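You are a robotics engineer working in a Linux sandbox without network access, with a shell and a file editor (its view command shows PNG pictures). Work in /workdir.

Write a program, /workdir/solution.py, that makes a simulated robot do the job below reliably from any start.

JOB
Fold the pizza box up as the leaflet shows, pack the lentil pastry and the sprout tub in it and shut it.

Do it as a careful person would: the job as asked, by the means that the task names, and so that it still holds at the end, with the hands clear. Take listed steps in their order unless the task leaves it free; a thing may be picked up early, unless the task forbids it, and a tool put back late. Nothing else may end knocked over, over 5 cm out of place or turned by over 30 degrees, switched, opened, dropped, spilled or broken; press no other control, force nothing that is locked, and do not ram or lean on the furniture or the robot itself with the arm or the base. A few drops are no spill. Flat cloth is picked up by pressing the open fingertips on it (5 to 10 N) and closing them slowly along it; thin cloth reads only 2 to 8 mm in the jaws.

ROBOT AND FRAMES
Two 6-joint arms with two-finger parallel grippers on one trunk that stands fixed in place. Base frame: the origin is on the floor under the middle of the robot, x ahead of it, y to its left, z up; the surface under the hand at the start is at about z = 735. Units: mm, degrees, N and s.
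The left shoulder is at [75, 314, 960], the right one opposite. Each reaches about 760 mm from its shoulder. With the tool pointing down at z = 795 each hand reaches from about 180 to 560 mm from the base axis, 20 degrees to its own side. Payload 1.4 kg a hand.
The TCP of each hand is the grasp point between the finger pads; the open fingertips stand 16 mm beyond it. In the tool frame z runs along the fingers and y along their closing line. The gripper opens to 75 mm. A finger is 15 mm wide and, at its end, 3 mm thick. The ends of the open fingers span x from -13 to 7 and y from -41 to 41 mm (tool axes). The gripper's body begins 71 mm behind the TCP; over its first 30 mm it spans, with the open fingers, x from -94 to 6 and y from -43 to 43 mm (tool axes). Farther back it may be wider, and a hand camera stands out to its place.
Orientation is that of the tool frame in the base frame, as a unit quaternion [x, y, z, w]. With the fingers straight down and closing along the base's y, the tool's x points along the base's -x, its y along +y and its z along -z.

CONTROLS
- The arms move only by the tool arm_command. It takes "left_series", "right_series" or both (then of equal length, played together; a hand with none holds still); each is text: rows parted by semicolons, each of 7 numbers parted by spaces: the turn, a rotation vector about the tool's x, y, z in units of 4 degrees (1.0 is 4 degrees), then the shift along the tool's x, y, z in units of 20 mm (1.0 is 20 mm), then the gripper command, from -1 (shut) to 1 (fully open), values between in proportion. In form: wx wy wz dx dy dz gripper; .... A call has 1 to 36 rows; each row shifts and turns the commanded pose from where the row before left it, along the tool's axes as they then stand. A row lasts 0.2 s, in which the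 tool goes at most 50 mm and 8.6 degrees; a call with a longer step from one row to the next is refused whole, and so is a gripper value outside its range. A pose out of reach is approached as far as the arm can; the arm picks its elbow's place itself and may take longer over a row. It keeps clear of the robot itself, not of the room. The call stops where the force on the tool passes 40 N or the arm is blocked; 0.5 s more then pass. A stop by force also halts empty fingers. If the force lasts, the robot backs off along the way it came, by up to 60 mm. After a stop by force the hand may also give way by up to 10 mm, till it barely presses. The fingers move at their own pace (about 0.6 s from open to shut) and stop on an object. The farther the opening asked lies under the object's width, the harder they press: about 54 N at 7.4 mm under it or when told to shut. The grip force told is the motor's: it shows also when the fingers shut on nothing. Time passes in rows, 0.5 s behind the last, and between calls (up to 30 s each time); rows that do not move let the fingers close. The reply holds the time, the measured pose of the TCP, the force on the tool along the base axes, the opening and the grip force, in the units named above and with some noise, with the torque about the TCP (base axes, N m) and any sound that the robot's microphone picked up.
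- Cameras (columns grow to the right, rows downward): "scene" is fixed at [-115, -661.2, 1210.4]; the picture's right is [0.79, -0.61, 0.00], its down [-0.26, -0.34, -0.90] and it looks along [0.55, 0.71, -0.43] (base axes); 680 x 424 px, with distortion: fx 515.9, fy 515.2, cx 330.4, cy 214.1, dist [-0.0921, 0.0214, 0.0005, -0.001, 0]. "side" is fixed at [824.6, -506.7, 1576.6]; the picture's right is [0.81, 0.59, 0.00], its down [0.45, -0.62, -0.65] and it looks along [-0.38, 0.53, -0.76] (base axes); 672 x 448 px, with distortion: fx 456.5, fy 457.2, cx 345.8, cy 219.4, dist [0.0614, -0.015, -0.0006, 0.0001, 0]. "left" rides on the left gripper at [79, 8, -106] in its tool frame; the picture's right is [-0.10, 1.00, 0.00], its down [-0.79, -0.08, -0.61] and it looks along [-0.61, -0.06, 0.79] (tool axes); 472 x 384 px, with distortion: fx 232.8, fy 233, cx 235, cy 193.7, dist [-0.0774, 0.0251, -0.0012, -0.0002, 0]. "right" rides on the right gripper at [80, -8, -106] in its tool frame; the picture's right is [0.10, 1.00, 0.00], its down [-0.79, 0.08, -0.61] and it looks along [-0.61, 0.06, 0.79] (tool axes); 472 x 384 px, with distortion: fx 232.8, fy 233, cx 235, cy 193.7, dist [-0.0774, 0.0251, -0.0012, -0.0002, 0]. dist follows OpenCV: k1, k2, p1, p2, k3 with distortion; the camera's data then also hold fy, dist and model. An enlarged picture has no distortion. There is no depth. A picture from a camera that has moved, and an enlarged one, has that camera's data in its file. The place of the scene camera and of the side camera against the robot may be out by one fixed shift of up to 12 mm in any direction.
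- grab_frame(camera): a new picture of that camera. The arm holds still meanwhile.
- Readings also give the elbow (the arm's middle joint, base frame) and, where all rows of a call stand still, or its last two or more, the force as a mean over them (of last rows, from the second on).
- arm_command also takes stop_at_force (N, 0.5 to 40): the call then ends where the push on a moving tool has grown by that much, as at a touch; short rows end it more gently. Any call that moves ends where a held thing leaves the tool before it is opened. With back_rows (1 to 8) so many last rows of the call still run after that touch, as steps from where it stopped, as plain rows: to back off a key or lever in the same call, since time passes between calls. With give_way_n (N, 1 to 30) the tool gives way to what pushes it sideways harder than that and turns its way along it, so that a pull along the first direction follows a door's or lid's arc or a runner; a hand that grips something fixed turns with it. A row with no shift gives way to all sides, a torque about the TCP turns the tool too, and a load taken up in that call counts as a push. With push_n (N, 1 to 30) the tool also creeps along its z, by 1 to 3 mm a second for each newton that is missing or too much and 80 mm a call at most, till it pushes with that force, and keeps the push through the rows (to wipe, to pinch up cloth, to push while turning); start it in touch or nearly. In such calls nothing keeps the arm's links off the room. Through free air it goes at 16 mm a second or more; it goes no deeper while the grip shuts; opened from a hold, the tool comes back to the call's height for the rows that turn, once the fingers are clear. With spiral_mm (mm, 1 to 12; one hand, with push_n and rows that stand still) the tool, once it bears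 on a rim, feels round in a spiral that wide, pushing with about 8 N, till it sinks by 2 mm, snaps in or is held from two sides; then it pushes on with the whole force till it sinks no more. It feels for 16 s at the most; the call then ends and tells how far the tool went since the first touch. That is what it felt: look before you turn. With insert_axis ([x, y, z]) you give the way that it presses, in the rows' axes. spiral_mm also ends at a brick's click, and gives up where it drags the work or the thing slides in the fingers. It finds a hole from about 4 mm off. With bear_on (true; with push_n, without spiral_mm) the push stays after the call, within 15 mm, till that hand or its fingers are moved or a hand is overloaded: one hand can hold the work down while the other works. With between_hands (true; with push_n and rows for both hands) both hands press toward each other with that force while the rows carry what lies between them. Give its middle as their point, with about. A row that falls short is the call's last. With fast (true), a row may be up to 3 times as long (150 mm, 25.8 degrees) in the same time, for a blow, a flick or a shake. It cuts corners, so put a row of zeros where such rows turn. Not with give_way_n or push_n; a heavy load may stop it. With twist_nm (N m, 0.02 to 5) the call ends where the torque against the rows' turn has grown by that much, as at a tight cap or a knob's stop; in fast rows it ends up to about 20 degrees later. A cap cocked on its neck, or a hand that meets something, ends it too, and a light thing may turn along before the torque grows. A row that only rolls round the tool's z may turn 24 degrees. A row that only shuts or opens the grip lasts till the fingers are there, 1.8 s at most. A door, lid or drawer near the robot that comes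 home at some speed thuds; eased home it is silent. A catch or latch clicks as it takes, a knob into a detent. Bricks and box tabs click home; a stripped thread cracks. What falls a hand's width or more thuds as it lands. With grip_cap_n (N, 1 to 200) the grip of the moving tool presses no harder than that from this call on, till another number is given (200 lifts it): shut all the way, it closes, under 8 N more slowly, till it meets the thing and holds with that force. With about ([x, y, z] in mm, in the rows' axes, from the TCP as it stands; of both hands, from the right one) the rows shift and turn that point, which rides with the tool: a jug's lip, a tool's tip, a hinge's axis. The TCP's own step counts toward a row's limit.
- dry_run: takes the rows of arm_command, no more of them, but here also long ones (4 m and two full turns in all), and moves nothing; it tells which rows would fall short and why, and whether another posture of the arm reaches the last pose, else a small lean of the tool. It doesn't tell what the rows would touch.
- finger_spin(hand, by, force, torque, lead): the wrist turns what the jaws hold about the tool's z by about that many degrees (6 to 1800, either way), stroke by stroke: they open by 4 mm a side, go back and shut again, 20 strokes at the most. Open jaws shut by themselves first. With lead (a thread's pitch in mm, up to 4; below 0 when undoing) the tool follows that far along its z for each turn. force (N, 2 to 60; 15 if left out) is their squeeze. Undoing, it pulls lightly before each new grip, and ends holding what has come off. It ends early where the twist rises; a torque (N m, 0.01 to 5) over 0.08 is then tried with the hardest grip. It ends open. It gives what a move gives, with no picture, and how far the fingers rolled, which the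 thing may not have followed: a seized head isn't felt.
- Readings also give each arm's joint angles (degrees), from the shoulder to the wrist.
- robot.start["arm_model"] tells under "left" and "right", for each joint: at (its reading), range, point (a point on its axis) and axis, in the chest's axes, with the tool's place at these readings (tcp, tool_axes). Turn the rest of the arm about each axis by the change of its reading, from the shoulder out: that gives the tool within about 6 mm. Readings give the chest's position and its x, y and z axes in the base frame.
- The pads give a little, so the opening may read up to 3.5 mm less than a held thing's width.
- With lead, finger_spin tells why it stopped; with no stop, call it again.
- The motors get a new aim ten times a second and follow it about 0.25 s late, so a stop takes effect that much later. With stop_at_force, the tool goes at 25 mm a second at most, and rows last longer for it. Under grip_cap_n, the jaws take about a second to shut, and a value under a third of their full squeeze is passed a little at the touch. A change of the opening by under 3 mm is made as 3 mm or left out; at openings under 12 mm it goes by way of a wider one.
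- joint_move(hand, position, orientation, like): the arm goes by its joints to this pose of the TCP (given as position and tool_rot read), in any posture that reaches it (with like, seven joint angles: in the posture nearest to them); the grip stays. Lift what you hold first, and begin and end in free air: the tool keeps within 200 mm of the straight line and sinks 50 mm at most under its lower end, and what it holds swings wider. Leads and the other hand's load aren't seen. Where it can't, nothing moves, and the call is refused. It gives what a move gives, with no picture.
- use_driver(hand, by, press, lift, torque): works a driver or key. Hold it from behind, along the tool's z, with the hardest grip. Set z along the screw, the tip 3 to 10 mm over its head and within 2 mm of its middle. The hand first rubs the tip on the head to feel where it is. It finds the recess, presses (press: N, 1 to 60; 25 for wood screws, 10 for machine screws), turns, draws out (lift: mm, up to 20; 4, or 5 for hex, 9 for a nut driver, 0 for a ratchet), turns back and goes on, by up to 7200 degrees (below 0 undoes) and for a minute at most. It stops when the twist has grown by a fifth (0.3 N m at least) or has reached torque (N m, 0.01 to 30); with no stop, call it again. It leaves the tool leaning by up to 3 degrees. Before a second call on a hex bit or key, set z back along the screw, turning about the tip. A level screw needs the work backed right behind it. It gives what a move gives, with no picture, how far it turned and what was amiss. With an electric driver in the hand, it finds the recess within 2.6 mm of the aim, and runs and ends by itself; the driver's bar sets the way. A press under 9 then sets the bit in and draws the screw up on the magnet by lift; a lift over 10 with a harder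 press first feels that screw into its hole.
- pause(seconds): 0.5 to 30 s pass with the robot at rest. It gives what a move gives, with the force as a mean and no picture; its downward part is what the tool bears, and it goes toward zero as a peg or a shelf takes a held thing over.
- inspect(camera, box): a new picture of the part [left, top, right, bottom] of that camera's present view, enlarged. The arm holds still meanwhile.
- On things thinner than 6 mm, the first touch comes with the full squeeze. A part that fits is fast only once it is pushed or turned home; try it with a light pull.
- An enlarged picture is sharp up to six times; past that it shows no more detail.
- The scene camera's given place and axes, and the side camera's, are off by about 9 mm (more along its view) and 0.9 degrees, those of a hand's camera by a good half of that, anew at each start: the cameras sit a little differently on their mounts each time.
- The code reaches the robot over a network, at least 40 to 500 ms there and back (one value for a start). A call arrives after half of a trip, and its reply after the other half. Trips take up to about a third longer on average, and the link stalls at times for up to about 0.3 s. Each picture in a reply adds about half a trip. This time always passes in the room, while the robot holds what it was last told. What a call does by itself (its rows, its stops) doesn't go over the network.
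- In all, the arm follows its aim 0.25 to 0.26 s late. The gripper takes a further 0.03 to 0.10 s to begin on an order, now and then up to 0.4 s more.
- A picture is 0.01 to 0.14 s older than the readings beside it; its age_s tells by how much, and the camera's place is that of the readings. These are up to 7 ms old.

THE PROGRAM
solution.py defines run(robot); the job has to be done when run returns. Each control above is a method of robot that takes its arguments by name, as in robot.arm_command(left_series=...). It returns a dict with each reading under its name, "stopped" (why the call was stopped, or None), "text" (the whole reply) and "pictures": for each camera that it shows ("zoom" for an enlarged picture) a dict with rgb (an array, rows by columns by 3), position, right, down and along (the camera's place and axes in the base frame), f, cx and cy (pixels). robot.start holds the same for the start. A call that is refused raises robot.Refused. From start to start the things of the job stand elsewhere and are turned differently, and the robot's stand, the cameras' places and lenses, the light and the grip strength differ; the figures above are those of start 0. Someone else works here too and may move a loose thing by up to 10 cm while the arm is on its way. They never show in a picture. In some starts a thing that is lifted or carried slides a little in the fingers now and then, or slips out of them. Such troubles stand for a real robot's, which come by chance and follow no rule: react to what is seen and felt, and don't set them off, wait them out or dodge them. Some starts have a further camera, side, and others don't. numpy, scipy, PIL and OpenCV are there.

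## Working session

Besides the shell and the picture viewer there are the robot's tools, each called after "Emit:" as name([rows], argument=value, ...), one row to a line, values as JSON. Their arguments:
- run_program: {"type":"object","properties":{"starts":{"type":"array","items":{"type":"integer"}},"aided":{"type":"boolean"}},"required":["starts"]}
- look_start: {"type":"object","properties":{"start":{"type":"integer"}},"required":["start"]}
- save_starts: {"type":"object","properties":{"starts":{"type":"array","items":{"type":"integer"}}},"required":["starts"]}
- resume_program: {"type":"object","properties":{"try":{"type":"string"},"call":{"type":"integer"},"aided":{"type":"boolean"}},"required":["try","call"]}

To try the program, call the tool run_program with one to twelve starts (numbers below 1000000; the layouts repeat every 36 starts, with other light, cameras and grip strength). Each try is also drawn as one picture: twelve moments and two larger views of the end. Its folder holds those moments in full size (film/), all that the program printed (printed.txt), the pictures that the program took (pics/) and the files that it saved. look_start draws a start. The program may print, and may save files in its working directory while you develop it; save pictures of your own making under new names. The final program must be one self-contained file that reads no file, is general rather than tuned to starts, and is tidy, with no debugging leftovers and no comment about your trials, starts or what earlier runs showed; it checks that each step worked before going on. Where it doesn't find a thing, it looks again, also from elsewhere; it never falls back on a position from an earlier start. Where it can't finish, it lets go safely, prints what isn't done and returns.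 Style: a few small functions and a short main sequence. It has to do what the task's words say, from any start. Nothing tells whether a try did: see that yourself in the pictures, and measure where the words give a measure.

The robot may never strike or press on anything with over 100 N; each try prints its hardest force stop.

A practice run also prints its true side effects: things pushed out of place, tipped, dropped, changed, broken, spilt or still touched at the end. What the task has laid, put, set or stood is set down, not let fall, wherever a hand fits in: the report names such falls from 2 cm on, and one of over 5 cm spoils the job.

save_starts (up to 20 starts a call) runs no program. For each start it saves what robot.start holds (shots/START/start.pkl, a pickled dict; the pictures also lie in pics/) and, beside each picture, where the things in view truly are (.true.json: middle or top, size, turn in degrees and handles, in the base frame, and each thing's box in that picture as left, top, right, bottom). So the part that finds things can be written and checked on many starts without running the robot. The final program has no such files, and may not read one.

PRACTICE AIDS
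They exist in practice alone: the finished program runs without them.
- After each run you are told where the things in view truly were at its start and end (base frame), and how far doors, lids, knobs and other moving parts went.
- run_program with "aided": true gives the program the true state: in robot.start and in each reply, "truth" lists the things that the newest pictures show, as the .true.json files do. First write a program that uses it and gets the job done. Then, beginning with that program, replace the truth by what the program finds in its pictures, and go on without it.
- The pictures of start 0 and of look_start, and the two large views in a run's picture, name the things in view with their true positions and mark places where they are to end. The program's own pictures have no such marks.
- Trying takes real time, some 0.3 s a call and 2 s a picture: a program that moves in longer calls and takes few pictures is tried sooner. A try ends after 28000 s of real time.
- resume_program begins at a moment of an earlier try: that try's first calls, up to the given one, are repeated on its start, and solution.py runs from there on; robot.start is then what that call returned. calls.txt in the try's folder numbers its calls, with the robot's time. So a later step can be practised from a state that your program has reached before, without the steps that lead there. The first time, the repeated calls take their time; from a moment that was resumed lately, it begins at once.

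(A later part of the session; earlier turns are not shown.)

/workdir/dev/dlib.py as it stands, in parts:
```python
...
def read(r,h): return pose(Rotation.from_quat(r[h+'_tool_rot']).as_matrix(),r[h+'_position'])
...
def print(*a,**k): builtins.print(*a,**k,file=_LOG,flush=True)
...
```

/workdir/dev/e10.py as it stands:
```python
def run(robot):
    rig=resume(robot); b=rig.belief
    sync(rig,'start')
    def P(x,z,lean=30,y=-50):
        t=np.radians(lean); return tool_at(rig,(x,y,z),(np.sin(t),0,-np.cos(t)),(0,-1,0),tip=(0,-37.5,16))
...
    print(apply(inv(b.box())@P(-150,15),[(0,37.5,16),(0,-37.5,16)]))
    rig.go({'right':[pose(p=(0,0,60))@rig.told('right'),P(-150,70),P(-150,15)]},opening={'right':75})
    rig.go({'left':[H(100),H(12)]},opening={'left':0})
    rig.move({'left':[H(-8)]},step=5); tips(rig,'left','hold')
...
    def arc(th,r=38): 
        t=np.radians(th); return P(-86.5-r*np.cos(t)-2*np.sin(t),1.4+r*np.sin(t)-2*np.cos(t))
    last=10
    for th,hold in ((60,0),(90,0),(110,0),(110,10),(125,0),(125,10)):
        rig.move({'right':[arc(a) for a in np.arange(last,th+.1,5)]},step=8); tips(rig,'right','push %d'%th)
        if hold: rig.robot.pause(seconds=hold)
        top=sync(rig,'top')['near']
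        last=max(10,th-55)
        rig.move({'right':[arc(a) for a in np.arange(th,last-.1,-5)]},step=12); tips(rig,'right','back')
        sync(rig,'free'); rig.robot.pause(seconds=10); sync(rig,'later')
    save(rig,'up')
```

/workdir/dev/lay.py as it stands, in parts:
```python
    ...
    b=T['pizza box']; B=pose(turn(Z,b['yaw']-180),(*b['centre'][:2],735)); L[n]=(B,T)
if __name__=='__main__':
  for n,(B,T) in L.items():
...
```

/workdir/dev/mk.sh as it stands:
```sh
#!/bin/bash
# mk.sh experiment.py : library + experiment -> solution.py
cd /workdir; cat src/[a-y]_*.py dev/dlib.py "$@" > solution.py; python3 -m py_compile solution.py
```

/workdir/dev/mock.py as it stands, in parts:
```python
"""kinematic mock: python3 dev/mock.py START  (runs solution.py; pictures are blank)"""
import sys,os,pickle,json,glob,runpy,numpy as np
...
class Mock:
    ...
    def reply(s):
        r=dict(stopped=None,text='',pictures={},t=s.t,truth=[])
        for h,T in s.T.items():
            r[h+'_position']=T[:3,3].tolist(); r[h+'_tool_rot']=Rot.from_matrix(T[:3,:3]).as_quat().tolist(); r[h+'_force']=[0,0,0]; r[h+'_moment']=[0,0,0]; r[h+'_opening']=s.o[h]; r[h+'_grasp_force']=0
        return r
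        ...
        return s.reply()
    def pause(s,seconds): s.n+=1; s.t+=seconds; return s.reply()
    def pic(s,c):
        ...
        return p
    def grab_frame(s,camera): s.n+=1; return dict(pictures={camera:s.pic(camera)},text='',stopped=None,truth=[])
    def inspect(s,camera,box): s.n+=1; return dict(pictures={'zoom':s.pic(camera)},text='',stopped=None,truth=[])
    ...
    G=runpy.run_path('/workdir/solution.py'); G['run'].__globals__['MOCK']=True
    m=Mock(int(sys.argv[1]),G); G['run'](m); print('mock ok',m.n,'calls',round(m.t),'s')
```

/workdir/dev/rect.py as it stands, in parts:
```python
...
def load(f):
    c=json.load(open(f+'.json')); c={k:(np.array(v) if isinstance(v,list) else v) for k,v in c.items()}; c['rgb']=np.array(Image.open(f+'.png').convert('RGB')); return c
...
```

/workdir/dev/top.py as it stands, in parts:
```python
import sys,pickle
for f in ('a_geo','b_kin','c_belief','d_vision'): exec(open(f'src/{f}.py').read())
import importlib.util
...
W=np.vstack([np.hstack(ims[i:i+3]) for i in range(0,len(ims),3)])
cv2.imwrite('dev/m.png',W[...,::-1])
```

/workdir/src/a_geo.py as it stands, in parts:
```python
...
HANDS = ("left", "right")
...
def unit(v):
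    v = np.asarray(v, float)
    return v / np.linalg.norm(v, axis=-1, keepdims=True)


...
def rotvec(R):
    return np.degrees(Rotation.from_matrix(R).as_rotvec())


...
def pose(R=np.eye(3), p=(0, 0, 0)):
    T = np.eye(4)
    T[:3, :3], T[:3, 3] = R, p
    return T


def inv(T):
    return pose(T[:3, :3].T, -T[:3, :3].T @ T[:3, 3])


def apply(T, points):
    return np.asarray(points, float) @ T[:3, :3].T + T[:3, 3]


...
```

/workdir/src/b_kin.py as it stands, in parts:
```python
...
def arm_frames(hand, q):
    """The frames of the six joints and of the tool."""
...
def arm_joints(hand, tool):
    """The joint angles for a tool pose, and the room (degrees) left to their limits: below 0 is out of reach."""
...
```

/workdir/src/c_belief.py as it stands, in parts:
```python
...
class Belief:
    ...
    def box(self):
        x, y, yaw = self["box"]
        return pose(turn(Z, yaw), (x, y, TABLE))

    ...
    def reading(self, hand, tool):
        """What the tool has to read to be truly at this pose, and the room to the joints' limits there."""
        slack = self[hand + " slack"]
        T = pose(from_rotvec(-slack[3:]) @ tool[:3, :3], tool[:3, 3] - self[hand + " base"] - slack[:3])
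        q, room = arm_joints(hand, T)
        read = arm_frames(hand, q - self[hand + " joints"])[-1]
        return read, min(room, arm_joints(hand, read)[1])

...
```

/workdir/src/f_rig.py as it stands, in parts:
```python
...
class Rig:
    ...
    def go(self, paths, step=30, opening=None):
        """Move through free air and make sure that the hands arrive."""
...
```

Emit:
run_program(starts=[32])

```text
start 32: the program ran to its end; ended at 37 s after 450 calls; force stops 0; side effects: none; picture: runs/021_start32/film.png
truly, at the start (base frame, mm): pizza box middle [417.0, -25.0, 736.0], turned 175.0 degrees; lentil pastry middle [325.0, 228.0, 749.0], turned -87.0 degrees; pizza box inside top [417.0, -26.0, 738.0], turned 175.0 degrees; sprout tub middle [452.0, 219.0, 752.0], turned -93.0 degrees; pizza box right back ear middle [297.0, -129.0, 736.0], turned to 0.0 degrees (shut 90.0, open 0.0); pizza box right side middle [307.0, -14.0, 736.0], turned to 0.0 degrees (shut 90.0, open 0.0); pizza box back wall middle [407.0, -140.0, 736.0], turned to -0.0 degrees (shut 90.0, open 0.0); pizza box right lid wing middle [296.0, -244.0, 736.0], turned to 0.0 degrees (shut 90.0, open 0.0); pizza box right front ear middle [318.0, 102.0, 736.0], turned to -0.0 degrees (shut 90.0, open 0.0); pizza box inner wall middle [433.0, 145.0, 736.0], turned to 0.0 degrees (shut 90.0, open 0.0); pizza box lid middle [396.0, -250.0, 736.0], turned to 0.0 degrees (shut 90.0, open 0.0); pizza box front wall middle [428.0, 91.0, 736.0], turned to -0.0 degrees (shut 90.0, open 0.0); pizza box wall top middle [431.0, 118.0, 736.0], turned to -0.0 degrees (shut 90.0, open 0.0); pizza box left back ear middle [517.0, -150.0, 736.0], turned to 0.0 degrees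 (shut 90.0, open 0.0); pizza box left side middle [528.0, -35.0, 736.0], turned to 0.0 degrees (shut 90.0, open 0.0); pizza box left lid wing middle [496.0, -263.0, 736.0], turned to 0.0 degrees (shut 90.0, open 0.0)
truly, at the end (base frame, mm): pizza box middle [417.0, -25.0, 736.0], turned 175.0 degrees; lentil pastry middle [325.0, 228.0, 749.0], turned -87.0 degrees; pizza box inside top [417.0, -26.0, 738.0], turned 175.0 degrees; sprout tub middle [452.0, 219.0, 752.0], turned -93.0 degrees; pizza box right back ear middle [297.0, -129.0, 736.0], turned to 0.0 degrees (shut 90.0, open 0.0); pizza box right side middle [307.0, -14.0, 736.0], turned to 0.0 degrees (shut 90.0, open 0.0); pizza box back wall middle [407.0, -140.0, 736.0], turned to -0.0 degrees (shut 90.0, open 0.0); pizza box right lid wing middle [296.0, -244.0, 736.0], turned to 0.0 degrees (shut 90.0, open 0.0); pizza box right front ear middle [318.0, 102.0, 736.0], turned to -0.0 degrees (shut 90.0, open 0.0); pizza box inner wall middle [433.0, 145.0, 736.0], turned to 0.0 degrees (shut 90.0, open 0.0); pizza box lid middle [396.0, -250.0, 736.0], turned to 0.0 degrees (shut 90.0, open 0.0); pizza box front wall middle [428.0, 91.0, 736.0], turned to -0.0 degrees (shut 90.0, open 0.0); pizza box wall top middle [431.0, 118.0, 736.0], turned to -0.0 degrees (shut 90.0, open 0.0); pizza box left back ear middle [517.0, -150.0, 736.0], turned to 0.0 degrees (shut 90.0, open 0.0); pizza box left side middle [528.0, -35.0, 736.0], turned to 0.0 degrees (shut 90.0, open 0.0); pizza box left lid wing middle [496.0, -263.0, 736.0], turned to 0.0 degrees (shut 90.0, open 0.0)
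truly, parts that move: pizza box right back ear turns from 90 (shut) to 0 (open) degrees: 0 at the start, 0 to 0 on the way, 0 at the end; pizza box right side turns from 90 (shut) to 0 (open) degrees: 0 at the start, 0 to 0 on the way, 0 at the end; pizza box back wall turns from 90 (shut) to 0 (open) degrees: -0 at the start, -0 to -0 on the way, -0 at the end; pizza box right lid wing turns from 90 (shut) to 0 (open) degrees: 0 at the start, 0 to 0 on the way, 0 at the end; pizza box right front ear turns from 90 (shut) to 0 (open) degrees: -0 at the start, -0 to -0 on the way, -0 at the end; pizza box inner wall turns from 90 (shut) to 0 (open) degrees: 0 at the start, 0 to 0 on the way, 0 at the end; pizza box lid turns from 90 (shut) to 0 (open) degrees: 0 at the start, 0 to 0 on the way, 0 at the end; pizza box front wall turns from 90 (shut) to 0 (open) degrees: -0 at the start, -0 to -0 on the way, -0 at the end
```

```bash
cd /workdir; cut -c1-400 $(ls -d runs/* | tail -1)/log.txt
```

```text
dict_keys(['stopped', 'text', 'right hand would fall short', 'pictures']) right hand would fall short: row 2 (row 2: the arm would meet the robot's body; short by 103.0 mm and 0.0 degrees; no clear posture reaches the last pose from here)
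dict_keys(['stopped', 'text', 'right hand would fall short', 'pictures']) right hand would fall short: row 2 (row 2: the arm would meet the robot's body; short by 109.0 mm and 0.0 degrees; no clear posture reaches the last pose from here)
dict_keys(['stopped', 'text', 'right hand would fall short', 'pictures']) right hand would fall short: row 2 (row 2: the arm would meet the robot's body; short by 102.0 mm and 0.0 degrees; no clear posture reaches the last pose from here)
dict_keys(['stopped', 'text', 'right hand would fall short', 'pictures']) right hand would fall short: row 2 (row 2: the arm would meet the robot's body; short by 89.0 mm and 0.0 degrees; no clear posture reaches the last pose from here; it does with the tool turned by [27.0, 12.0, -2.0] degrees about the base axes)
dict_keys(['stopped', 'text', 'right hand would fall short', 'pictures']) right hand would fall short: row 2 (row 2: the arm would meet the robot's body; short by 39.0 mm and 0.0 degrees; no clear posture reaches the last pose from here; it does with the tool turned by [11.0, 8.0, 5.0] degrees about the base axes)
right hand would fall short: row 2 (row 2: the arm would meet the other arm; short by 75.0 mm and 0.0 degrees; another posture of the arm reaches the last pose)
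right hand would fall short: row 2 (row 2: the arm would meet the other arm; short by 188.0 mm and 0.0 degrees; another posture of the arm reaches the last pose)
right hand would fall short: row 2 (row 2: the arm would meet the other arm; short by 189.0 mm and 0.0 degrees; another posture of the arm reaches the last pose)
right hand would fall short: row 2 (row 2: the arm would meet the other arm; short by 84.0 mm and 0.0 degrees; another posture of the arm reaches the last pose)
right hand would fall short: row 2 (row 2: the arm would meet the other arm; short by 227.0 mm and 0.0 degrees; another posture of the arm reaches the last pose)
46.253759145736694
```

```bash
cd /workdir; cat > dev/probe.py <<'E'
import pickle,re,collections
for f in ('a_geo','b_kin'): exec(open(f'src/{f}.py').read())
np.set_printoptions(precision=0,suppress=True,linewidth=200)
D=pickle.load(open('runs/021_start32/probe.pkl','rb'))
C=collections.Counter(re.sub(r'[-\d.]+','#',d[3].split(';')[0])+d[0] for d in D)
if __name__=='__main__': print(C)
body=[];arms=[]
for d in D:
    m=re.match(r"right hand would fall short: row 2 \(row 2: the arm would meet the (robot's body|other arm); short by ([\d.]+) mm",d[3])
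    if m and 'left hand' not in d[3]:
        T,U=d[1:3]; S=pose(U[:3,:3],U[:3,3]+unit(T[:3,3]-U[:3,3])*float(m[2]))
        if m[1]=='other arm' and d[0]=='arms': arms.append((S,d[4],T,U))
        elif d[0]=='body': body.append((S,T,U))
if __name__=='__main__':
  print(len(body),len(arms))
  for S,T,U in body[:28]:
    q,_=arm_joints('right',S); F=arm_frames('right',q)
    print(S[:3,3],'cam',apply(S,(79,-8,-106)),'body',apply(S,(-44,0,-100)),'j5',F[4][:3,3],'j4',F[3][:3,3],q)
E
python3 dev/probe.py
```

```text
Counter({'right hand would fall short: row # (row #: the arm would meet the other armarms': 230, "right hand would fall short: row # (row #: the arm would meet the robot's bodybody": 112, "right hand would fall short: row #, # (row #: the arm would meet the robot's bodyarms": 43, 'every row is in reachbody': 37, 'every row is in reacharms': 14, 'left hand would fall short: row #, # (row #: the arm would meet the other armarms': 7, 'left hand would fall short: row # (row #: the arm would meet the other armarms': 3, "right hand would fall short: row # (row #: the arm would meet the robot's bodyarms": 3, 'right hand would fall short: row #, # (row #: the arm would meet the other armbody': 1})
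112 230
[ 223. -152.  804.] cam [ 220. -234.  909.] body [ 230. -111.  905.] j5 [ 230. -112.  971.] j4 [ 230. -112. 1045.] [ 48.  11. 136.  32.  89. -34.]
[229. -37. 871.] cam [203. -98. 986.] body [162.  10. 944.] j5 [126.  15. 999.] j4 [ 126.   11. 1073.] [ 78.  19. 118.  41. 123. -36.]
[222. -77. 751.] cam [ 186. -152.  854.] body [241. -42. 852.] j5 [240. -43. 918.] j4 [238. -45. 992.] [ 55.  30. 125.  23.  91.  -5.]
[ 209. -346.  923.] cam [ 124. -297. 1011.] body [ 242. -330. 1026.] j5 [ 237. -311. 1089.] j4 [ 229. -310. 1162.] [ -3. -22. 135.  61. 107.  16.]
[ 309. -408.  775.] cam [ 193. -426.  836.] body [ 288. -354.  867.] j5 [ 251. -334.  919.] j4 [ 207. -326.  978.] [-10.  12. 165. -34. 102. -44.]
[ 190. -131.  828.] cam [ 104. -195.  905.] body [ 216. -152.  932.] j5 [ 206. -174.  993.] j4 [ 188. -191. 1063.] [ 41. -11. 153.  18.  81.  24.]
[ 163. -285.  869.] cam [ 224. -338.  974.] body [ 187. -221.  955.] j5 [ 210. -208. 1015.] j4 [ 235. -192. 1083.] [ 32.  -5. 143.  66.  90. -70.]
[ 205. -325.  875.] cam [ 141. -306.  989.] body [ 261. -327.  968.] j5 [ 270. -321. 1034.] j4 [ 279. -322. 1107.] [ -6.  -5. 136.  56.  95.   7.]
[218. -86. 796.] cam [211. -58. 925.] body [ 239. -164.  869.] j5 [ 248. -190.  930.] j4 [ 242. -193. 1003.] [ 30.  13. 149.  13.  66. 110.]
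[ 210. -382.  866.] cam [ 203. -345.  993.] body [ 188. -457.  943.] j5 [ 179. -480. 1004.] j4 [ 189. -494. 1076.] [-56.   2. 138.  54.  72.  44.]
[ 159. -156.  935.] cam [ 123. -270.  993.] body [ 160. -164. 1044.] j5 [ 150. -193. 1103.] j4 [ 129. -218. 1170.] [ 50. -39. 142.  51.  80. -15.]
[ 215. -211.  856.] cam [ 144. -293.  932.] body [ 193. -183.  959.] j5 [ 165. -189. 1019.] j4 [ 147. -208. 1088.] [ 47. -28. 156.  30. 103. -17.]
[ 225. -162.  756.] cam [ 200. -237.  862.] body [ 241. -121.  856.] j5 [ 239. -121.  922.] j4 [ 239. -121.  996.] [ 45.  21. 140.  19.  91. -22.]
[187. -47. 795.] cam [ 140. -108.  903.] body [248. -51. 886.] j5 [262. -65. 949.] j4 [ 261.  -66. 1023.] [ 49.  24. 124.  30.  73.  27.]
[161. -76. 875.] cam [  77. -138.  957.] body [ 194. -104.  976.] j5 [ 187. -128. 1037.] j4 [ 172. -149. 1106.] [ 53. -13. 143.  29.  82.  41.]
[ 127. -171.  920.] cam [  76. -240. 1020.] body [ 186. -251.  964.] j5 [ 199. -300. 1008.] j4 [ 221. -300. 1078.] [  0. -16. 152.  61.  43.  15.]
[206. -71. 752.] cam [ 157. -122.  864.] body [246. -38. 848.] j5 [250. -34. 914.] j4 [253. -30. 988.] [ 54.  34. 119.  32.  89.  15.]
[ 201. -305.  891.] cam [ 211. -396.  987.] body [ 193. -274.  995.] j5 [ 190. -282. 1061.] j4 [ 185. -283. 1134.] [  8. -32. 147.  62.  83. -87.]
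[ 234. -395.  826.] cam [ 156. -336.  915.] body [ 224. -438.  926.] j5 [ 203. -442.  989.] j4 [ 193. -432. 1061.] [-45.  -6. 149.  25.  75.  17.]
[140. -57. 926.] cam [ 119. -150. 1018.] body [ 60. -43. 999.] j5 [  21.  -59. 1050.] j4 [  23.  -73. 1123.] [ 99.  -5. 132.  42. 129. -24.]
[ 219. -286.  788.] cam [ 129. -311.  882.] body [ 242. -261.  891.] j5 [ 230. -254.  956.] j4 [ 219. -257. 1029.] [ 15.  -4. 158.  17.  98.  -6.]
[ 126. -167.  942.] cam [ 118. -282. 1007.] body [ 169. -176. 1042.] j5 [ 184. -206. 1100.] j4 [ 177. -211. 1173.] [ 37. -28. 136.  65.  61. -24.]
[ 239. -346.  828.] cam [ 290. -352.  950.] body [ 249. -443.  877.] j5 [ 267. -485.  925.] j4 [ 302. -517.  981.] [-42.  34. 121.  65.  73.  59.]
[ 221. -254.  925.] cam [ 234. -190. 1040.] body [ 199. -306. 1018.] j5 [ 194. -314. 1084.] j4 [ 190. -313. 1158.] [ -6. -32. 142.  67.  83. 105.]
[ 166. -390.  924.] cam [ 121. -282.  986.] body [ 128. -399. 1026.] j5 [ 103. -377. 1083.] j4 [  86. -346. 1148.] [-61. -55. 150.  56.  81.  29.]
[ 198. -137.  814.] cam [  80. -138.  873.] body [ 192. -123.  922.] j5 [ 163. -116.  981.] j4 [ 158. -124. 1054.] [ 61.  -1. 147.  26. 117.  57.]
[232. -88. 769.] cam [ 215. -147.  886.] body [230. -28. 859.] j5 [224. -16. 924.] j4 [228.  -9. 998.] [ 60.  33. 118.  36. 100. -19.]
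[ 178. -215.  948.] cam [  83. -184. 1035.] body [ 175. -266. 1044.] j5 [ 152. -279. 1105.] j4 [ 126. -285. 1174.] [ 13. -50. 144.  64.  83.  59.]
```

```bash
cd /workdir; cat > dev/probefit.py <<'E'
exec(open('dev/probe.py').read().replace("if __name__=='__main__'","if 0"))
from scipy.optimize import least_squares
def sdf(p,xb,zt,zb):
    d=np.stack([p[...,0]-xb,np.maximum(p[...,2]-zt,zb-p[...,2])],-1)
    return np.linalg.norm(np.maximum(d,0),axis=-1)+np.minimum(d.max(-1),0)
def centres(h,T,S):
    s=S.copy(); s[:,1]*=1 if h=='right' else -1
    F=arm_frames(h,arm_joints(h,T)[0])
    return np.vstack([apply(T,s[:,:3]),F[4][:3,3],F[3][:3,3]])
Tb=np.array([b[0] for b in body]); Ta=np.array([a[0] for a in arms]); Tl=np.array([a[1] for a in arms])
def J(h,Ts): return np.array([[arm_frames(h,arm_joints(h,T)[0])[k][:3,3] for k in (4,3)] for T in Ts])
Jb,Ja,Jl=J('right',Tb),J('right',Ta),J('left',Tl)
def C(Ts,Js,S,sg): return np.concatenate([np.einsum('nij,kj->nki',Ts[:,:3,:3],S[:,:3]*(1,sg,1))+Ts[:,None,:3,3],Js],1)
def res(x,split=False):
    S=x[:-6].reshape(-1,4); r=np.r_[S[:,3],x[-6:-4]]; xb,zt,zb,m=x[-4:]
    a=(sdf(C(Tb,Jb,S,1),xb,zt,zb)-r).min(1)
    b=(np.linalg.norm(C(Ta,Ja,S,1)[:,:,None]-C(Tl,Jl,S,-1)[:,None],axis=-1)-r[:,None]-r).min((1,2))-m
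    return (a,b) if split else np.r_[a,b,(x-x0)*.03]
best=None; rng=np.random.default_rng(0)
x0=np.r_[[0,0,0,30],[-20,0,-45,45],[-44,0,-100,60],[75,-8,-105,40],[20,0,-105,40],45,45,140,960,800,5.]
for i in range(25):
    s=least_squares(res,x0+rng.normal(size=len(x0))*(10 if i else 0),loss='soft_l1',f_scale=2)
    if best is None or s.cost<best.cost: best=s
print(best.x[:-6].reshape(-1,4),best.x[-6:])
for r in res(best.x,True): print(np.percentile(r,[0,5,25,50,75,95,100]))
E
python3 dev/probefit.py
```

```text
[[  63.   -6.   20.  -71.]
 [ -13.  -38.  -36.  -53.]
 [ -68.   28.  -62.  -62.]
 [ 104.   81.  -55.  -68.]
 [ 125.  -22. -126.  -88.]] [ -8. -17. 221. 990. 792. 151.]
[-39. -23.  -6.   0.   6.  22.  43.]
[-30. -14.  -5.  -0.   6.  19.  59.]
```

```bash
cd /workdir; cat > dev/probefit.py <<'E'
exec(open('dev/probe.py').read().replace("if __name__=='__main__'","if 0"))
from scipy.optimize import least_squares
Tb=np.array([b[0] for b in body]); Ta=np.array([a[0] for a in arms]); Tl=np.array([a[1] for a in arms])
def J(h,Ts): return np.array([[arm_frames(h,arm_joints(h,T)[0])[k][:3,3] for k in (4,3)] for T in Ts])
Jb,Ja,Jl=J('right',Tb),J('right',Ta),J('left',Tl)
def C(Ts,Js,S,sg): return np.concatenate([np.einsum('nij,kj->nki',Ts[:,:3,:3],S[:,:3]*(1,sg,1))+Ts[:,None,:3,3],Js],1)
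def res(x):
    S=x[:-2].reshape(-1,4); r=np.r_[S[:,3],x[-2:]]
    b=(np.linalg.norm(C(Ta,Ja,S,1)[:,:,None]-C(Tl,Jl,S,-1)[:,None],axis=-1)-r[:,None]-r).min((1,2))
    return np.r_[b,(x-x0)*.02]
best=None; rng=np.random.default_rng(0)
x0=np.r_[[0,0,0,30],[-20,35,-45,35],[-20,-35,-45,35],[-44,0,-100,60],[75,-8,-105,40],[20,0,-105,40],45,45.]
for i in range(30):
    s=least_squares(res,x0+rng.normal(size=len(x0))*(10 if i else 0),loss='soft_l1',f_scale=2)
    if best is None or s.cost<best.cost: best=s
print(best.x[:-2].reshape(-1,4),best.x[-2:]); print(np.percentile(res(best.x)[:len(Ta)],[0,5,25,50,75,95,100]))
S=best.x[:-2].reshape(-1,4); r=np.r_[S[:,3],best.x[-2:]]; P=C(Tb,Jb,S,1)
print(np.percentile(np.linalg.norm(Ta[:,:2,3]-Tl[:,:2,3],axis=1),[0,5,25,50,75,95,100]))
import matplotlib; matplotlib.use('Agg'); import matplotlib.pyplot as plt
fig,ax=plt.subplots(1,2,figsize=(12,6))
for p in P:
    for c,rr in zip(p,r):
        ax[0].add_patch(plt.Circle(c[[0,2]],rr,fc='k',alpha=.03))
        if c[2]-rr<960: ax[1].add_patch(plt.Circle(c[[0,1]],rr,fc='k',alpha=.03))
ax[0].axis([0,350,700,1150]); ax[1].axis([0,350,-550,100]); ax[0].set_aspect(1); ax[1].set_aspect(1); plt.savefig('dev/m.png',dpi=70)
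E
python3 dev/probefit.py
```

```text
[[  32.   15.   -2.   18.]
 [ -59.   53. -115.    0.]
 [ -57.  -43.  -23.   23.]
 [-143.  170. -107.    5.]
 [ 239.   66. -148. -128.]
 [ 106.  -34. -116.    6.]] [67. 57.]
[-34. -14.  -4.  -0.   5.  17.  45.]
[ 13.  39.  92. 136. 180. 242. 279.]Traceback (most recent call last):
  File "/workdir/dev/probefit.py", line 19, in <module>
    import matplotlib; matplotlib.use('Agg'); import matplotlib.pyplot as plt
    ^^^^^^^^^^^^^^^^^
ModuleNotFoundError: No module named 'matplotlib'
```

```bash
cd /workdir; cat > dev/probefit.py <<'E'
exec(open('dev/probe.py').read().replace("if __name__=='__main__'","if 0"))
from scipy.optimize import least_squares
Tb=np.array([b[0] for b in body if b[0][1,3]>-200]); Ta=np.array([a[0] for a in arms]); Tl=np.array([a[1] for a in arms])
def J(h,Ts): return np.array([[arm_frames(h,arm_joints(h,T)[0])[k][:3,3] for k in (4,3,2)] for T in Ts])
def C(Ts,S): return np.einsum('nij,kj->nki',Ts[:,:3,:3],S[:,:3])+Ts[:,None,:3,3]
def sdf(p,xb,zt,zb):
    d=np.stack([p[...,0]-xb,np.maximum(p[...,2]-zt,zb-p[...,2])],-1)
    return np.linalg.norm(np.maximum(d,0),axis=-1)+np.minimum(d.max(-1),0)
def res(x):
    S=x[:-3].reshape(-1,3); S=np.c_[S[:,0],0*S[:,0],S[:,1],S[:,2]]
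    return np.r_[(sdf(C(Tb,S),*x[-3:])-S[:,3]).min(1),(x-x0)*.02]
rng=np.random.default_rng(0); best=None
x0=np.r_[[0,0,30],[-44,-45,55],[-44,-100,60],[-44,-166,45],[75,-105,30],150,890,800.]
for i in range(40):
    s=least_squares(res,x0+rng.normal(size=len(x0))*(15 if i else 0),loss='soft_l1',f_scale=2)
    if best is None or s.cost<best.cost: best=s
print(len(Tb),best.x[:-3].reshape(-1,3),best.x[-3:]); print(np.percentile(res(best.x)[:len(Tb)],[0,5,25,50,75,95,100]))
Ja,Jl=J('right',Ta),J('left',Tl)
def seg(a,b,c,d,n=9):
    t=np.linspace(0,1,n)[None,:,None]; P=a[:,None]+t*(b-a)[:,None]; Q=c[:,None]+t*(d-c)[:,None]
    return np.linalg.norm(P[:,:,None]-Q[:,None],axis=-1).min((1,2))
def parts(T,Jj,x):
    p=C(T,np.array([[x[0],0,x[1]],[-44,0,x[2]],[x[3],0,x[4]]])); return [(p[:,0],p[:,1],x[5]),(p[:,1],Jj[:,0],x[6]),(Jj[:,0],Jj[:,1],x[7]),(Jj[:,1],Jj[:,2],x[8]),(p[:,2],p[:,2],x[9])]
def res2(x): return np.r_[np.min([seg(a,b,c,d)-r-s for a,b,r in parts(Ta,Ja,x) for c,d,s in parts(Tl,Jl,x)],0),(x-y0)*.02]
y0=np.array([0,0,-80,75,-105,30,60,60,50,30.]); best=None
for i in range(10):
    s=least_squares(res2,y0+rng.normal(size=len(y0))*(10 if i else 0),loss='soft_l1',f_scale=2)
    if best is None or s.cost<best.cost: best=s
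print(best.x,np.percentile(res2(best.x)[:len(Ta)],[0,5,25,50,75,95,100]))
E
python3 dev/probefit.py
```

```text
54 [[  61.   81.    8.]
 [ -35.  -37.   84.]
 [ -42. -108.   41.]
 [ -74.  -74.   83.]
 [  85. -122.   40.]] [143. 846. 810.]
[-19. -13.  -3.   0.   3.  13.  22.]
[  33.   38. -176.  142. -142.    8.   68.   58.   19.  -21.] [-40. -18.  -5.   0.   6.  20.  95.]
```

```bash
cd /workdir; python3 - <<'E'
s=open('dev/dlib.py').read()
s+='''
def clear(rig,poses):
    def row(A,B):
        D=inv(A)@B; return " ".join(f"{v:.5f}" for v in (*rotvec(D[:3,:3])/4,*D[:3,3]/20,1))
    S={}
    for h,path in poses.items():
        R=[rig.aim[h]]+[rig.belief.reading(h,T)[0] for T in path]; S[h+'_series']=';'.join(row(a,b) for a,b in zip(R,R[1:]))
    t=rig.robot.dry_run(**S)['text']; print('   dry',t[:130]); return 'in reach' in t
'''
open('dev/dlib.py','w').write(s)
s=open('dev/e10.py').read()
s=s.replace("tip=(0,-37.5,16)","tip=(0,37.5,16)").replace("lean=30,y=-50):\n        t=np.radians(lean)","y=-50):\n        t=np.radians(lean)")
s=s.replace("    rig.go({'right'","    for lean in (40,35,30,25,20):\n        if clear(rig,{'right':[P(-150,70),P(-150,15),P(-146,2)]}): break\n    rig.go({'right'").replace("    print(apply(inv(b.box())@P(-150,15),[(0,37.5,16),(0,-37.5,16)]))\n","")
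open('dev/e10.py','w').write(s)
s=open('dev/mock.py').read()
s=s.replace("    def pause(","    def dry_run(s,**kw): s.n+=1; return dict(text='every row is in reach',stopped=None)\n    def pause(")
open('dev/mock.py','w').write(s)
E
dev/mk.sh dev/state.py dev/e10.py; cat dev/e10.py | head -12
```

```text
def run(robot):
    rig=resume(robot); b=rig.belief
    sync(rig,'start')
    def P(x,z,y=-50):
        t=np.radians(lean); return tool_at(rig,(x,y,z),(np.sin(t),0,-np.cos(t)),(0,-1,0),tip=(0,37.5,16))
    def H(z): return tool_at(rig,(55,65,z),(0,-.4,-1),(0,1,0))
    for lean in (40,35,30,25,20):
        if clear(rig,{'right':[P(-150,70),P(-150,15),P(-146,2)]}): break
    rig.go({'right':[pose(p=(0,0,60))@rig.told('right'),P(-150,70),P(-150,15)]},opening={'right':75})
    rig.go({'left':[H(100),H(12)]},opening={'left':0})
    rig.move({'left':[H(-8)]},step=5); tips(rig,'left','hold')
    rig.move({'right':[P(-146,2),P(-126,2),P(-124,6)]},step=5); tips(rig,'right','in'); sync(rig,'in')
```

Emit:
resume_program(try="018_start32", call=69, aided=true)

```text
start 32: the program crashed; ended at 86 s after 2 calls; force stops 0; side effects: none; picture: runs/022_start32/film.png
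truly, at the start (base frame, mm): pizza box middle [417.0, -25.0, 736.0], turned 175.0 degrees; lentil pastry middle [325.0, 228.0, 749.0], turned -87.0 degrees; pizza box inside top [417.0, -26.0, 738.0], turned 175.0 degrees; sprout tub middle [452.0, 219.0, 752.0], turned -93.0 degrees; pizza box right back ear middle [297.0, -129.0, 736.0], turned to 0.0 degrees (shut 90.0, open 0.0); pizza box right side middle [307.0, -14.0, 736.0], turned to 0.0 degrees (shut 90.0, open 0.0); pizza box back wall middle [407.0, -140.0, 736.0], turned to -0.0 degrees (shut 90.0, open 0.0); pizza box right lid wing middle [296.0, -244.0, 736.0], turned to 0.0 degrees (shut 90.0, open 0.0); pizza box right front ear middle [318.0, 102.0, 736.0], turned to -0.0 degrees (shut 90.0, open 0.0); pizza box inner wall middle [433.0, 145.0, 736.0], turned to 0.0 degrees (shut 90.0, open 0.0); pizza box lid middle [396.0, -250.0, 736.0], turned to 0.0 degrees (shut 90.0, open 0.0); pizza box front wall middle [428.0, 91.0, 736.0], turned to -0.0 degrees (shut 90.0, open 0.0); pizza box wall top middle [431.0, 118.0, 736.0], turned to -0.0 degrees (shut 90.0, open 0.0); pizza box left back ear middle [517.0, -150.0, 736.0], turned to 0.0 degrees (shut 90.0, open 0.0); pizza box left side middle [528.0, -35.0, 736.0], turned to 0.0 degrees (shut 90.0, open 0.0); pizza box left lid wing middle [496.0, -263.0, 736.0], turned to 0.0 degrees (shut 90.0, open 0.0)
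truly, at the end (base frame, mm): pizza box middle [415.0, -26.0, 736.0], turned 175.0 degrees; lentil pastry middle [325.0, 228.0, 749.0], turned -87.0 degrees; pizza box inside top [415.0, -27.0, 738.0], turned 175.0 degrees; sprout tub middle [452.0, 219.0, 752.0], turned -93.0 degrees; pizza box right side middle [305.0, -16.0, 741.0], turned to 9.7 degrees (shut 90.0, open 0.0); pizza box right back ear middle [295.0, -131.0, 741.0], turned to 0.1 degrees (shut 90.0, open 0.0); pizza box right front ear middle [316.0, 101.0, 741.0], turned to 0.0 degrees (shut 90.0, open 0.0); pizza box back wall middle [405.0, -141.0, 737.0], turned to 0.1 degrees (shut 90.0, open 0.0); pizza box front wall middle [426.0, 90.0, 737.0], turned to 0.2 degrees (shut 90.0, open 0.0); pizza box wall top middle [428.0, 117.0, 737.0], turned to -0.0 degrees (shut 90.0, open 0.0); pizza box inner wall middle [430.0, 144.0, 737.0], turned to -0.0 degrees (shut 90.0, open 0.0); pizza box left side middle [526.0, -35.0, 737.0], turned to 0.1 degrees (shut 90.0, open 0.0); pizza box right lid wing middle [295.0, -245.0, 737.0], turned to 0.1 degrees (shut 90.0, open 0.0); pizza box left back ear middle [515.0, -150.0, 737.0], turned to 0.1 degrees (shut 90.0, open 0.0); pizza box lid middle [395.0, -251.0, 737.0], turned to -0.1 degrees (shut 90.0, open 0.0); pizza box left front ear middle [536.0, 82.0, 737.0], turned to 0.3 degrees (shut 90.0, open 0.0)
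truly, parts that move: pizza box right back ear turns from 90 (shut) to 0 (open) degrees: 0 at the start, 0 to 0.1 on the way, 0.1 at the end; pizza box right side turns from 90 (shut) to 0 (open) degrees: 0 at the start, 0 to 9.7 on the way, 9.7 at the end; pizza box back wall turns from 90 (shut) to 0 (open) degrees: -0 at the start, -0 to 0.1 on the way, 0.1 at the end; pizza box right lid wing turns from 90 (shut) to 0 (open) degrees: 0 at the start, 0 to 0.1 on the way, 0.1 at the end; pizza box right front ear turns from 90 (shut) to 0 (open) degrees: -0 at the start, -0 to -0 on the way, 0 at the end; pizza box inner wall turns from 90 (shut) to 0 (open) degrees: 0 at the start, 0 to 0 on the way, -0 at the end; pizza box lid turns from 90 (shut) to 0 (open) degrees: 0 at the start, -0.1 to 0 on the way, -0.1 at the end; pizza box front wall turns from 90 (shut) to 0 (open) degrees: -0 at the start, -0 to 0.2 on the way, 0.2 at the end
Traceback (most recent call last):
  File "solution.py", line 623, in run
    if clear(rig,{'right':[P(-150,70),P(-150,15),P(-146,2)]}): break
       ~~~~~^^^^^^^^^^^^^^^^^^^^^^^^^^^^^^^^^^^^^^^^^^^^^^^^^
  File "solution.py", line 613, in clear
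    t=rig.robot.dry_run(**S)['text']; print('   dry',t[:130]); return 'in reach' in t
      ~~~~~~~~~~~~~~~~~^^^^^
  File "solution.py", line 579, in f
    builtins.print(s.n,name,{k:(v.count(';')+1 if k.endswith('series') else v) for k,v in kw.items()},r.get('t'),[(h[0],r[h+'_position'],r[h+'_force'],r[h+'_opening']) for h in HANDS if h+'_series' in kw],keep if name not in ('grab_frame','inspect') else '',file=s.f,flush=True)
                                                                                                                        ~^^^^^^^^^^^^^^^
KeyError: 'right_position'
```

```bash
cd /workdir; cut -c1-150 $(ls -d runs/* | tail -1)/log.txt
```

```text
start box [415.0, -26.0, -5.0, 736.0, 0] {'near': 10}
```

```bash
cd /workdir; python3 - <<'E'
s=open('dev/dlib.py').read()
s=s.replace("for h in HANDS if h+'_series' in kw],keep","for h in HANDS if h+'_series' in kw and name!='dry_run'],keep")
open('dev/dlib.py','w').write(s)
s=open('dev/mock.py').read()
s=s.replace("text='',stopped=None,truth=[])","text='',stopped=None,truth=s.start['truth'])")
s=s.replace("m=Mock(int(sys.argv[1]),G);","""m=Mock(int(sys.argv[1]),G)
    if 'STATE' in G:
        import zlib,base64
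        ex=pickle.loads(zlib.decompress(base64.b64decode(G['STATE'])))[2]; m.T=dict(ex['aim']); m.o=dict(ex['opening']); m.start.update({k:v for k,v in m.reply().items() if k not in('truth','pictures')})
    if 1:""")
open('dev/mock.py','w').write(s)
E
cat > dev/go.sh <<'E'
#!/bin/bash
# go.sh START files... : build and check in the mock
cd /workdir; n=$1; shift; dev/mk.sh "$@" && python3 dev/mock.py $n 2>&1 | tail -4
E
cat > dev/log.sh <<'E'
#!/bin/bash
cd /workdir; for d in $(ls -d runs/* | tail -${1:-1}); do echo $d; cut -c1-${2:-160} $d/log.txt; done
E
chmod +x dev/*.sh; dev/go.sh 32 dev/state.py dev/e10.py
```

```text
mock ok 45 calls 130 s
```

Emit:
resume_program(try="018_start32", call=69, aided=true)

```text
start 32: the program ran to its end; ended at 223 s after 48 calls; force stops 2, the hardest at 43 N; side effects: pie box is still touched; picture: runs/023_start32/film.png
truly, at the start (base frame, mm): pizza box middle [417.0, -25.0, 736.0], turned 175.0 degrees; lentil pastry middle [325.0, 228.0, 749.0], turned -87.0 degrees; pizza box inside top [417.0, -26.0, 738.0], turned 175.0 degrees; sprout tub middle [452.0, 219.0, 752.0], turned -93.0 degrees; pizza box right back ear middle [297.0, -129.0, 736.0], turned to 0.0 degrees (shut 90.0, open 0.0); pizza box right side middle [307.0, -14.0, 736.0], turned to 0.0 degrees (shut 90.0, open 0.0); pizza box back wall middle [407.0, -140.0, 736.0], turned to -0.0 degrees (shut 90.0, open 0.0); pizza box right lid wing middle [296.0, -244.0, 736.0], turned to 0.0 degrees (shut 90.0, open 0.0); pizza box right front ear middle [318.0, 102.0, 736.0], turned to -0.0 degrees (shut 90.0, open 0.0); pizza box inner wall middle [433.0, 145.0, 736.0], turned to 0.0 degrees (shut 90.0, open 0.0); pizza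 box lid middle [396.0, -250.0, 736.0], turned to 0.0 degrees (shut 90.0, open 0.0); pizza box front wall middle [428.0, 91.0, 736.0], turned to -0.0 degrees (shut 90.0, open 0.0); pizza box wall top middle [431.0, 118.0, 736.0], turned to -0.0 degrees (shut 90.0, open 0.0); pizza box left back ear middle [517.0, -150.0, 736.0], turned to 0.0 degrees (shut 90.0, open 0.0); pizza box left side middle [528.0, -35.0, 736.0], turned to 0.0 degrees (shut 90.0, open 0.0); pizza box left lid wing middle [496.0, -263.0, 736.0], turned to 0.0 degrees (shut 90.0, open 0.0)
truly, at the end (base frame, mm): pizza box middle [416.0, -26.0, 736.0], turned 175.0 degrees; lentil pastry middle [325.0, 228.0, 749.0], turned -87.0 degrees; pizza box inside top [416.0, -28.0, 738.0], turned 175.0 degrees; sprout tub middle [452.0, 219.0, 752.0], turned -93.0 degrees; pizza box left front ear middle [536.0, 82.0, 737.0], turned to 0.2 degrees (shut 90.0, open 0.0); pizza box front wall middle [426.0, 89.0, 737.0], turned to 0.1 degrees (shut 90.0, open 0.0); pizza box right side middle [306.0, -17.0, 740.0], turned to 7.6 degrees (shut 90.0, open 0.0); pizza box wall top middle [428.0, 116.0, 737.0], turned to -0.0 degrees (shut 90.0, open 0.0); pizza box left side middle [526.0, -35.0, 737.0], turned to 0.1 degrees (shut 90.0, open 0.0); pizza box right back ear middle [297.0, -132.0, 740.0], turned to 0.1 degrees (shut 90.0, open 0.0); pizza box inner wall middle [430.0, 143.0, 737.0], turned to -0.0 degrees (shut 90.0, open 0.0); pizza box back wall middle [407.0, -142.0, 736.0], turned to 0.0 degrees (shut 90.0, open 0.0); pizza box right front ear middle [316.0, 100.0, 740.0], turned to -0.0 degrees (shut 90.0, open 0.0); pizza box right lid wing middle [297.0, -247.0, 737.0], turned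 to 0.1 degrees (shut 90.0, open 0.0); pizza box left back ear middle [517.0, -150.0, 737.0], turned to 0.1 degrees (shut 90.0, open 0.0); pizza box lid middle [397.0, -252.0, 736.0], turned to -0.0 degrees (shut 90.0, open 0.0)
truly, parts that move: pizza box right back ear turns from 90 (shut) to 0 (open) degrees: 0 at the start, 0 to 0.1 on the way, 0.1 at the end; pizza box right side turns from 90 (shut) to 0 (open) degrees: 0 at the start, 0 to 9.7 on the way, 7.6 at the end; pizza box back wall turns from 90 (shut) to 0 (open) degrees: -0 at the start, -0 to 0.1 on the way, 0 at the end; pizza box right lid wing turns from 90 (shut) to 0 (open) degrees: 0 at the start, 0 to 0.1 on the way, 0.1 at the end; pizza box right front ear turns from 90 (shut) to 0 (open) degrees: -0 at the start, -0 to -0 on the way, -0 at the end; pizza box inner wall turns from 90 (shut) to 0 (open) degrees: 0 at the start, 0 to 0 on the way, -0 at the end; pizza box lid turns from 90 (shut) to 0 (open) degrees: 0 at the start, -0.1 to 0 on the way, -0 at the end; pizza box front wall turns from 90 (shut) to 0 (open) degrees: -0 at the start, -0 to 0.2 on the way, 0.1 at the end
```

```bash
cd /workdir; dev/log.sh
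```

```text
runs/023_start32
start box [415.0, -26.0, -5.0, 736.0, 0] {'near': 10}
   dry every row is in reach
   hold left [54.7 63.9  1.1] [54.7 63.9  1.1] o 0.0 g 41.5 F [-4.  3. 17.] lag [ 0.  1. -9.]
   # 9 stopped in row 8 (right hand): the force on the tool passed its limit at 43 N (the readings are from after the stop); the commanded pose is now the measu
   in right [-83.7 -50.2  45.9] [-144.2  -53.8    1.8] o 74.9 g 0.1 F [-3.  1.  7.] lag [0. 0. 0.]
in box [415.0, -26.0, -5.0, 736.0, 0] {'near': 10}
   # 11 stopped in row 3 (right hand): the force on the tool passed its limit at 40 N (the readings are from after the stop); the commanded pose is now the meas
   push 60 right [-81.1 -50.2  47.2] [-141.2  -53.2    2.5] o 74.9 g 0.1 F [-1. -0.  2.] lag [0. 0. 0.]
top box [415.0, -26.0, -5.0, 736.0, 0] {'near': 10}
   back right [-65.3 -51.   54.2] [-122.6  -51.2    6.1] o 74.9 g 0.1 F [-1. -1.  4.] lag [-2.  1. -0.]
free box [416.0, -26.0, -5.0, 736.0, 0] {'near': 2}
later box [416.0, -26.0, -5.0, 736.0, 0] {'near': 2}
   push 90 right [-31.5 -51.8  87.7] [-88.6 -51.8  39.3] o 74.9 g 0.0 F [-0. -1.  1.] lag [ 0.  2. -0.]
top box [416.0, -26.0, -5.0, 736.0, 0] {'near': 8}
   back right [-61.3 -51.   68.7] [-118.8  -51.3   20.8] o 74.9 g 0.0 F [-1. -3.  2.] lag [-0.  1.  1.]
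free box [416.0, -26.0, -5.0, 736.0, 0] {'near': 8}
later box [416.0, -26.0, -5.0, 736.0, 0] {'near': 8}
   push 110 right [-17.7 -52.4  86.5] [-74.8 -52.2  38. ] o 74.9 g 0.0 F [-0. -2.  1.] lag [-0.  2. -0.]
top box [416.0, -26.0, -5.0, 736.0, 0] {'near': 8}
   back right [-52.2 -50.6  79.7] [-109.7  -50.8   31.6] o 74.9 g 0.0 F [0. 0. 2.] lag [-0.  1. -0.]
free box [416.0, -26.0, -5.0, 736.0, 0] {'near': 8}
later box [416.0, -26.0, -5.0, 736.0, 0] {'near': 8}
   push 110 right [-17.3 -51.9  86.1] [-74.4 -51.8  37.6] o 74.9 g 0.0 F [-2. -3.  2.] lag [-1.  2.  0.]
top box [416.0, -26.0, -5.0, 736.0, 0] {'near': 8}
   back right [-51.7 -50.1  77.7] [-109.1  -50.3   29.6] o 74.9 g 0.1 F [0. 1. 0.] lag [-1.  0.  2.]
free box [416.0, -26.0, -5.0, 736.0, 0] {'near': 8}
later box [416.0, -26.0, -5.0, 736.0, 0] {'near': 8}
   push 125 right [ -8.9 -50.5  82.2] [-66.2 -50.1  34. ] o 74.9 g 0.0 F [-2. -3.  1.] lag [-0.  0. -0.]
top box [416.0, -26.0, -5.0, 736.0, 0] {'near': 8}
   back right [-43.4 -49.9  84.5] [-100.7  -49.9   36.2] o 74.9 g 0.1 F [-0. -0.  0.] lag [-1. -0.  0.]
free box [416.0, -26.0, -5.0, 736.0, 0] {'near': 8}
later box [416.0, -26.0, -5.0, 736.0, 0] {'near': 8}
   push 125 right [ -9.9 -51.9  82.1] [-67.1 -51.6  33.7] o 74.9 g 0.2 F [-2. -2.  2.] lag [ 1.  2. -0.]
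top box [416.0, -26.0, -5.0, 736.0, 0] {'near': 8}
   back right [-43.  -49.1  84.6] [-100.4  -48.9   36.5] o 74.9 g 0.1 F [1. 0. 2.] lag [-1. -1.  0.]
free box [416.0, -26.0, -5.0, 736.0, 0] {'near': 8}
later box [416.0, -26.0, -5.0, 736.0, 0] {'near': 8}
SAVED up call 117
```

```bash
cd /workdir; sed -i 's/P(-146,2),P(-126,2),P(-124,6)/P(-146,5.5),P(-134,5.5),P(-126,8)/; s/    last=10/    last=15\n    if b["near"]<11: return/; s/last=max(10,th-55)/last=max(20,th-60)/' dev/e10.py; dev/go.sh 32 dev/state.py dev/e10.py
```

```text
mock ok 7 calls 11 s
```

Emit:
resume_program(try="018_start32", call=69, aided=true)

```text
start 32: the program ran to its end; ended at 100 s after 11 calls; force stops 0; side effects: pie box is still touched; pie box right side is still touched; picture: runs/024_start32/film.png
truly, at the start (base frame, mm): pizza box middle [417.0, -25.0, 736.0], turned 175.0 degrees; lentil pastry middle [325.0, 228.0, 749.0], turned -87.0 degrees; pizza box inside top [417.0, -26.0, 738.0], turned 175.0 degrees; sprout tub middle [452.0, 219.0, 752.0], turned -93.0 degrees; pizza box right back ear middle [297.0, -129.0, 736.0], turned to 0.0 degrees (shut 90.0, open 0.0); pizza box right side middle [307.0, -14.0, 736.0], turned to 0.0 degrees (shut 90.0, open 0.0); pizza box back wall middle [407.0, -140.0, 736.0], turned to -0.0 degrees (shut 90.0, open 0.0); pizza box right lid wing middle [296.0, -244.0, 736.0], turned to 0.0 degrees (shut 90.0, open 0.0); pizza box right front ear middle [318.0, 102.0, 736.0], turned to -0.0 degrees (shut 90.0, open 0.0); pizza box inner wall middle [433.0, 145.0, 736.0], turned to 0.0 degrees (shut 90.0, open 0.0); pizza box lid middle [396.0, -250.0, 736.0], turned to 0.0 degrees (shut 90.0, open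 0.0); pizza box front wall middle [428.0, 91.0, 736.0], turned to -0.0 degrees (shut 90.0, open 0.0); pizza box wall top middle [431.0, 118.0, 736.0], turned to -0.0 degrees (shut 90.0, open 0.0); pizza box left back ear middle [517.0, -150.0, 736.0], turned to 0.0 degrees (shut 90.0, open 0.0); pizza box left side middle [528.0, -35.0, 736.0], turned to 0.0 degrees (shut 90.0, open 0.0); pizza box left lid wing middle [496.0, -263.0, 736.0], turned to 0.0 degrees (shut 90.0, open 0.0)
truly, at the end (base frame, mm): pizza box middle [415.0, -26.0, 736.0], turned 175.0 degrees; lentil pastry middle [325.0, 228.0, 749.0], turned -87.0 degrees; pizza box inside top [415.0, -27.0, 738.0], turned 175.0 degrees; sprout tub middle [452.0, 219.0, 752.0], turned -93.0 degrees; pizza box left front ear middle [536.0, 82.0, 737.0], turned to 0.3 degrees (shut 90.0, open 0.0); pizza box right side middle [305.0, -16.0, 741.0], turned to 9.8 degrees (shut 90.0, open 0.0); pizza box right back ear middle [296.0, -131.0, 741.0], turned to 0.1 degrees (shut 90.0, open 0.0); pizza box front wall middle [426.0, 90.0, 737.0], turned to 0.2 degrees (shut 90.0, open 0.0); pizza box wall top middle [428.0, 117.0, 737.0], turned to -0.0 degrees (shut 90.0, open 0.0); pizza box left side middle [526.0, -35.0, 737.0], turned to 0.1 degrees (shut 90.0, open 0.0); pizza box inner wall middle [430.0, 144.0, 737.0], turned to -0.0 degrees (shut 90.0, open 0.0); pizza box back wall middle [405.0, -141.0, 737.0], turned to 0.0 degrees (shut 90.0, open 0.0); pizza box right front ear middle [316.0, 101.0, 741.0], turned to -0.0 degrees (shut 90.0, open 0.0); pizza box right lid wing middle [295.0, -245.0, 737.0], turned to 0.1 degrees (shut 90.0, open 0.0); pizza box left back ear middle [515.0,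 -150.0, 737.0], turned to 0.1 degrees (shut 90.0, open 0.0); pizza box lid middle [395.0, -251.0, 737.0], turned to -0.1 degrees (shut 90.0, open 0.0)
truly, parts that move: pizza box right back ear turns from 90 (shut) to 0 (open) degrees: 0 at the start, 0 to 0.1 on the way, 0.1 at the end; pizza box right side turns from 90 (shut) to 0 (open) degrees: 0 at the start, 0 to 9.8 on the way, 9.8 at the end; pizza box back wall turns from 90 (shut) to 0 (open) degrees: -0 at the start, -0 to 0.1 on the way, 0 at the end; pizza box right lid wing turns from 90 (shut) to 0 (open) degrees: 0 at the start, 0 to 0.1 on the way, 0.1 at the end; pizza box right front ear turns from 90 (shut) to 0 (open) degrees: -0 at the start, -0 to -0 on the way, -0 at the end; pizza box inner wall turns from 90 (shut) to 0 (open) degrees: 0 at the start, 0 to 0 on the way, -0 at the end; pizza box lid turns from 90 (shut) to 0 (open) degrees: 0 at the start, -0.1 to 0 on the way, -0.1 at the end; pizza box front wall turns from 90 (shut) to 0 (open) degrees: -0 at the start, -0 to 0.2 on the way, 0.2 at the end
```

```bash
cd /workdir; dev/log.sh
```

```text
runs/024_start32
start box [415.0, -26.0, -5.0, 736.0, 0] {'near': 10}
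   dry every row is in reach
   hold left [53.2 65.5  1.3] [53.2 65.5  1.3] o 0.0 g 39.4 F [-0.  2. 20.] lag [ 2. -0. -9.]
   in right [-71.1 -51.6  53.5] [-128.8  -51.7    5.7] o 74.9 g 0.2 F [-2. -2.  1.] lag [3. 2. 3.]
in box [415.0, -26.0, -5.0, 736.0, 0] {'near': 10}
```

```bash
cd /workdir; ls runs/024_start32/pics | tail -3; sed -i '/if b\["near"\]<11/d' dev/e10.py; sed -i "s/sync(rig,'in')/sync(rig,'in',(-130,-50,10),50,('scene','side'))/" dev/e10.py; dev/go.sh 32 dev/state.py dev/e10.py
```

```text
087_zoom.png
099_zoom.json
099_zoom.png
mock ok 46 calls 131 s
```

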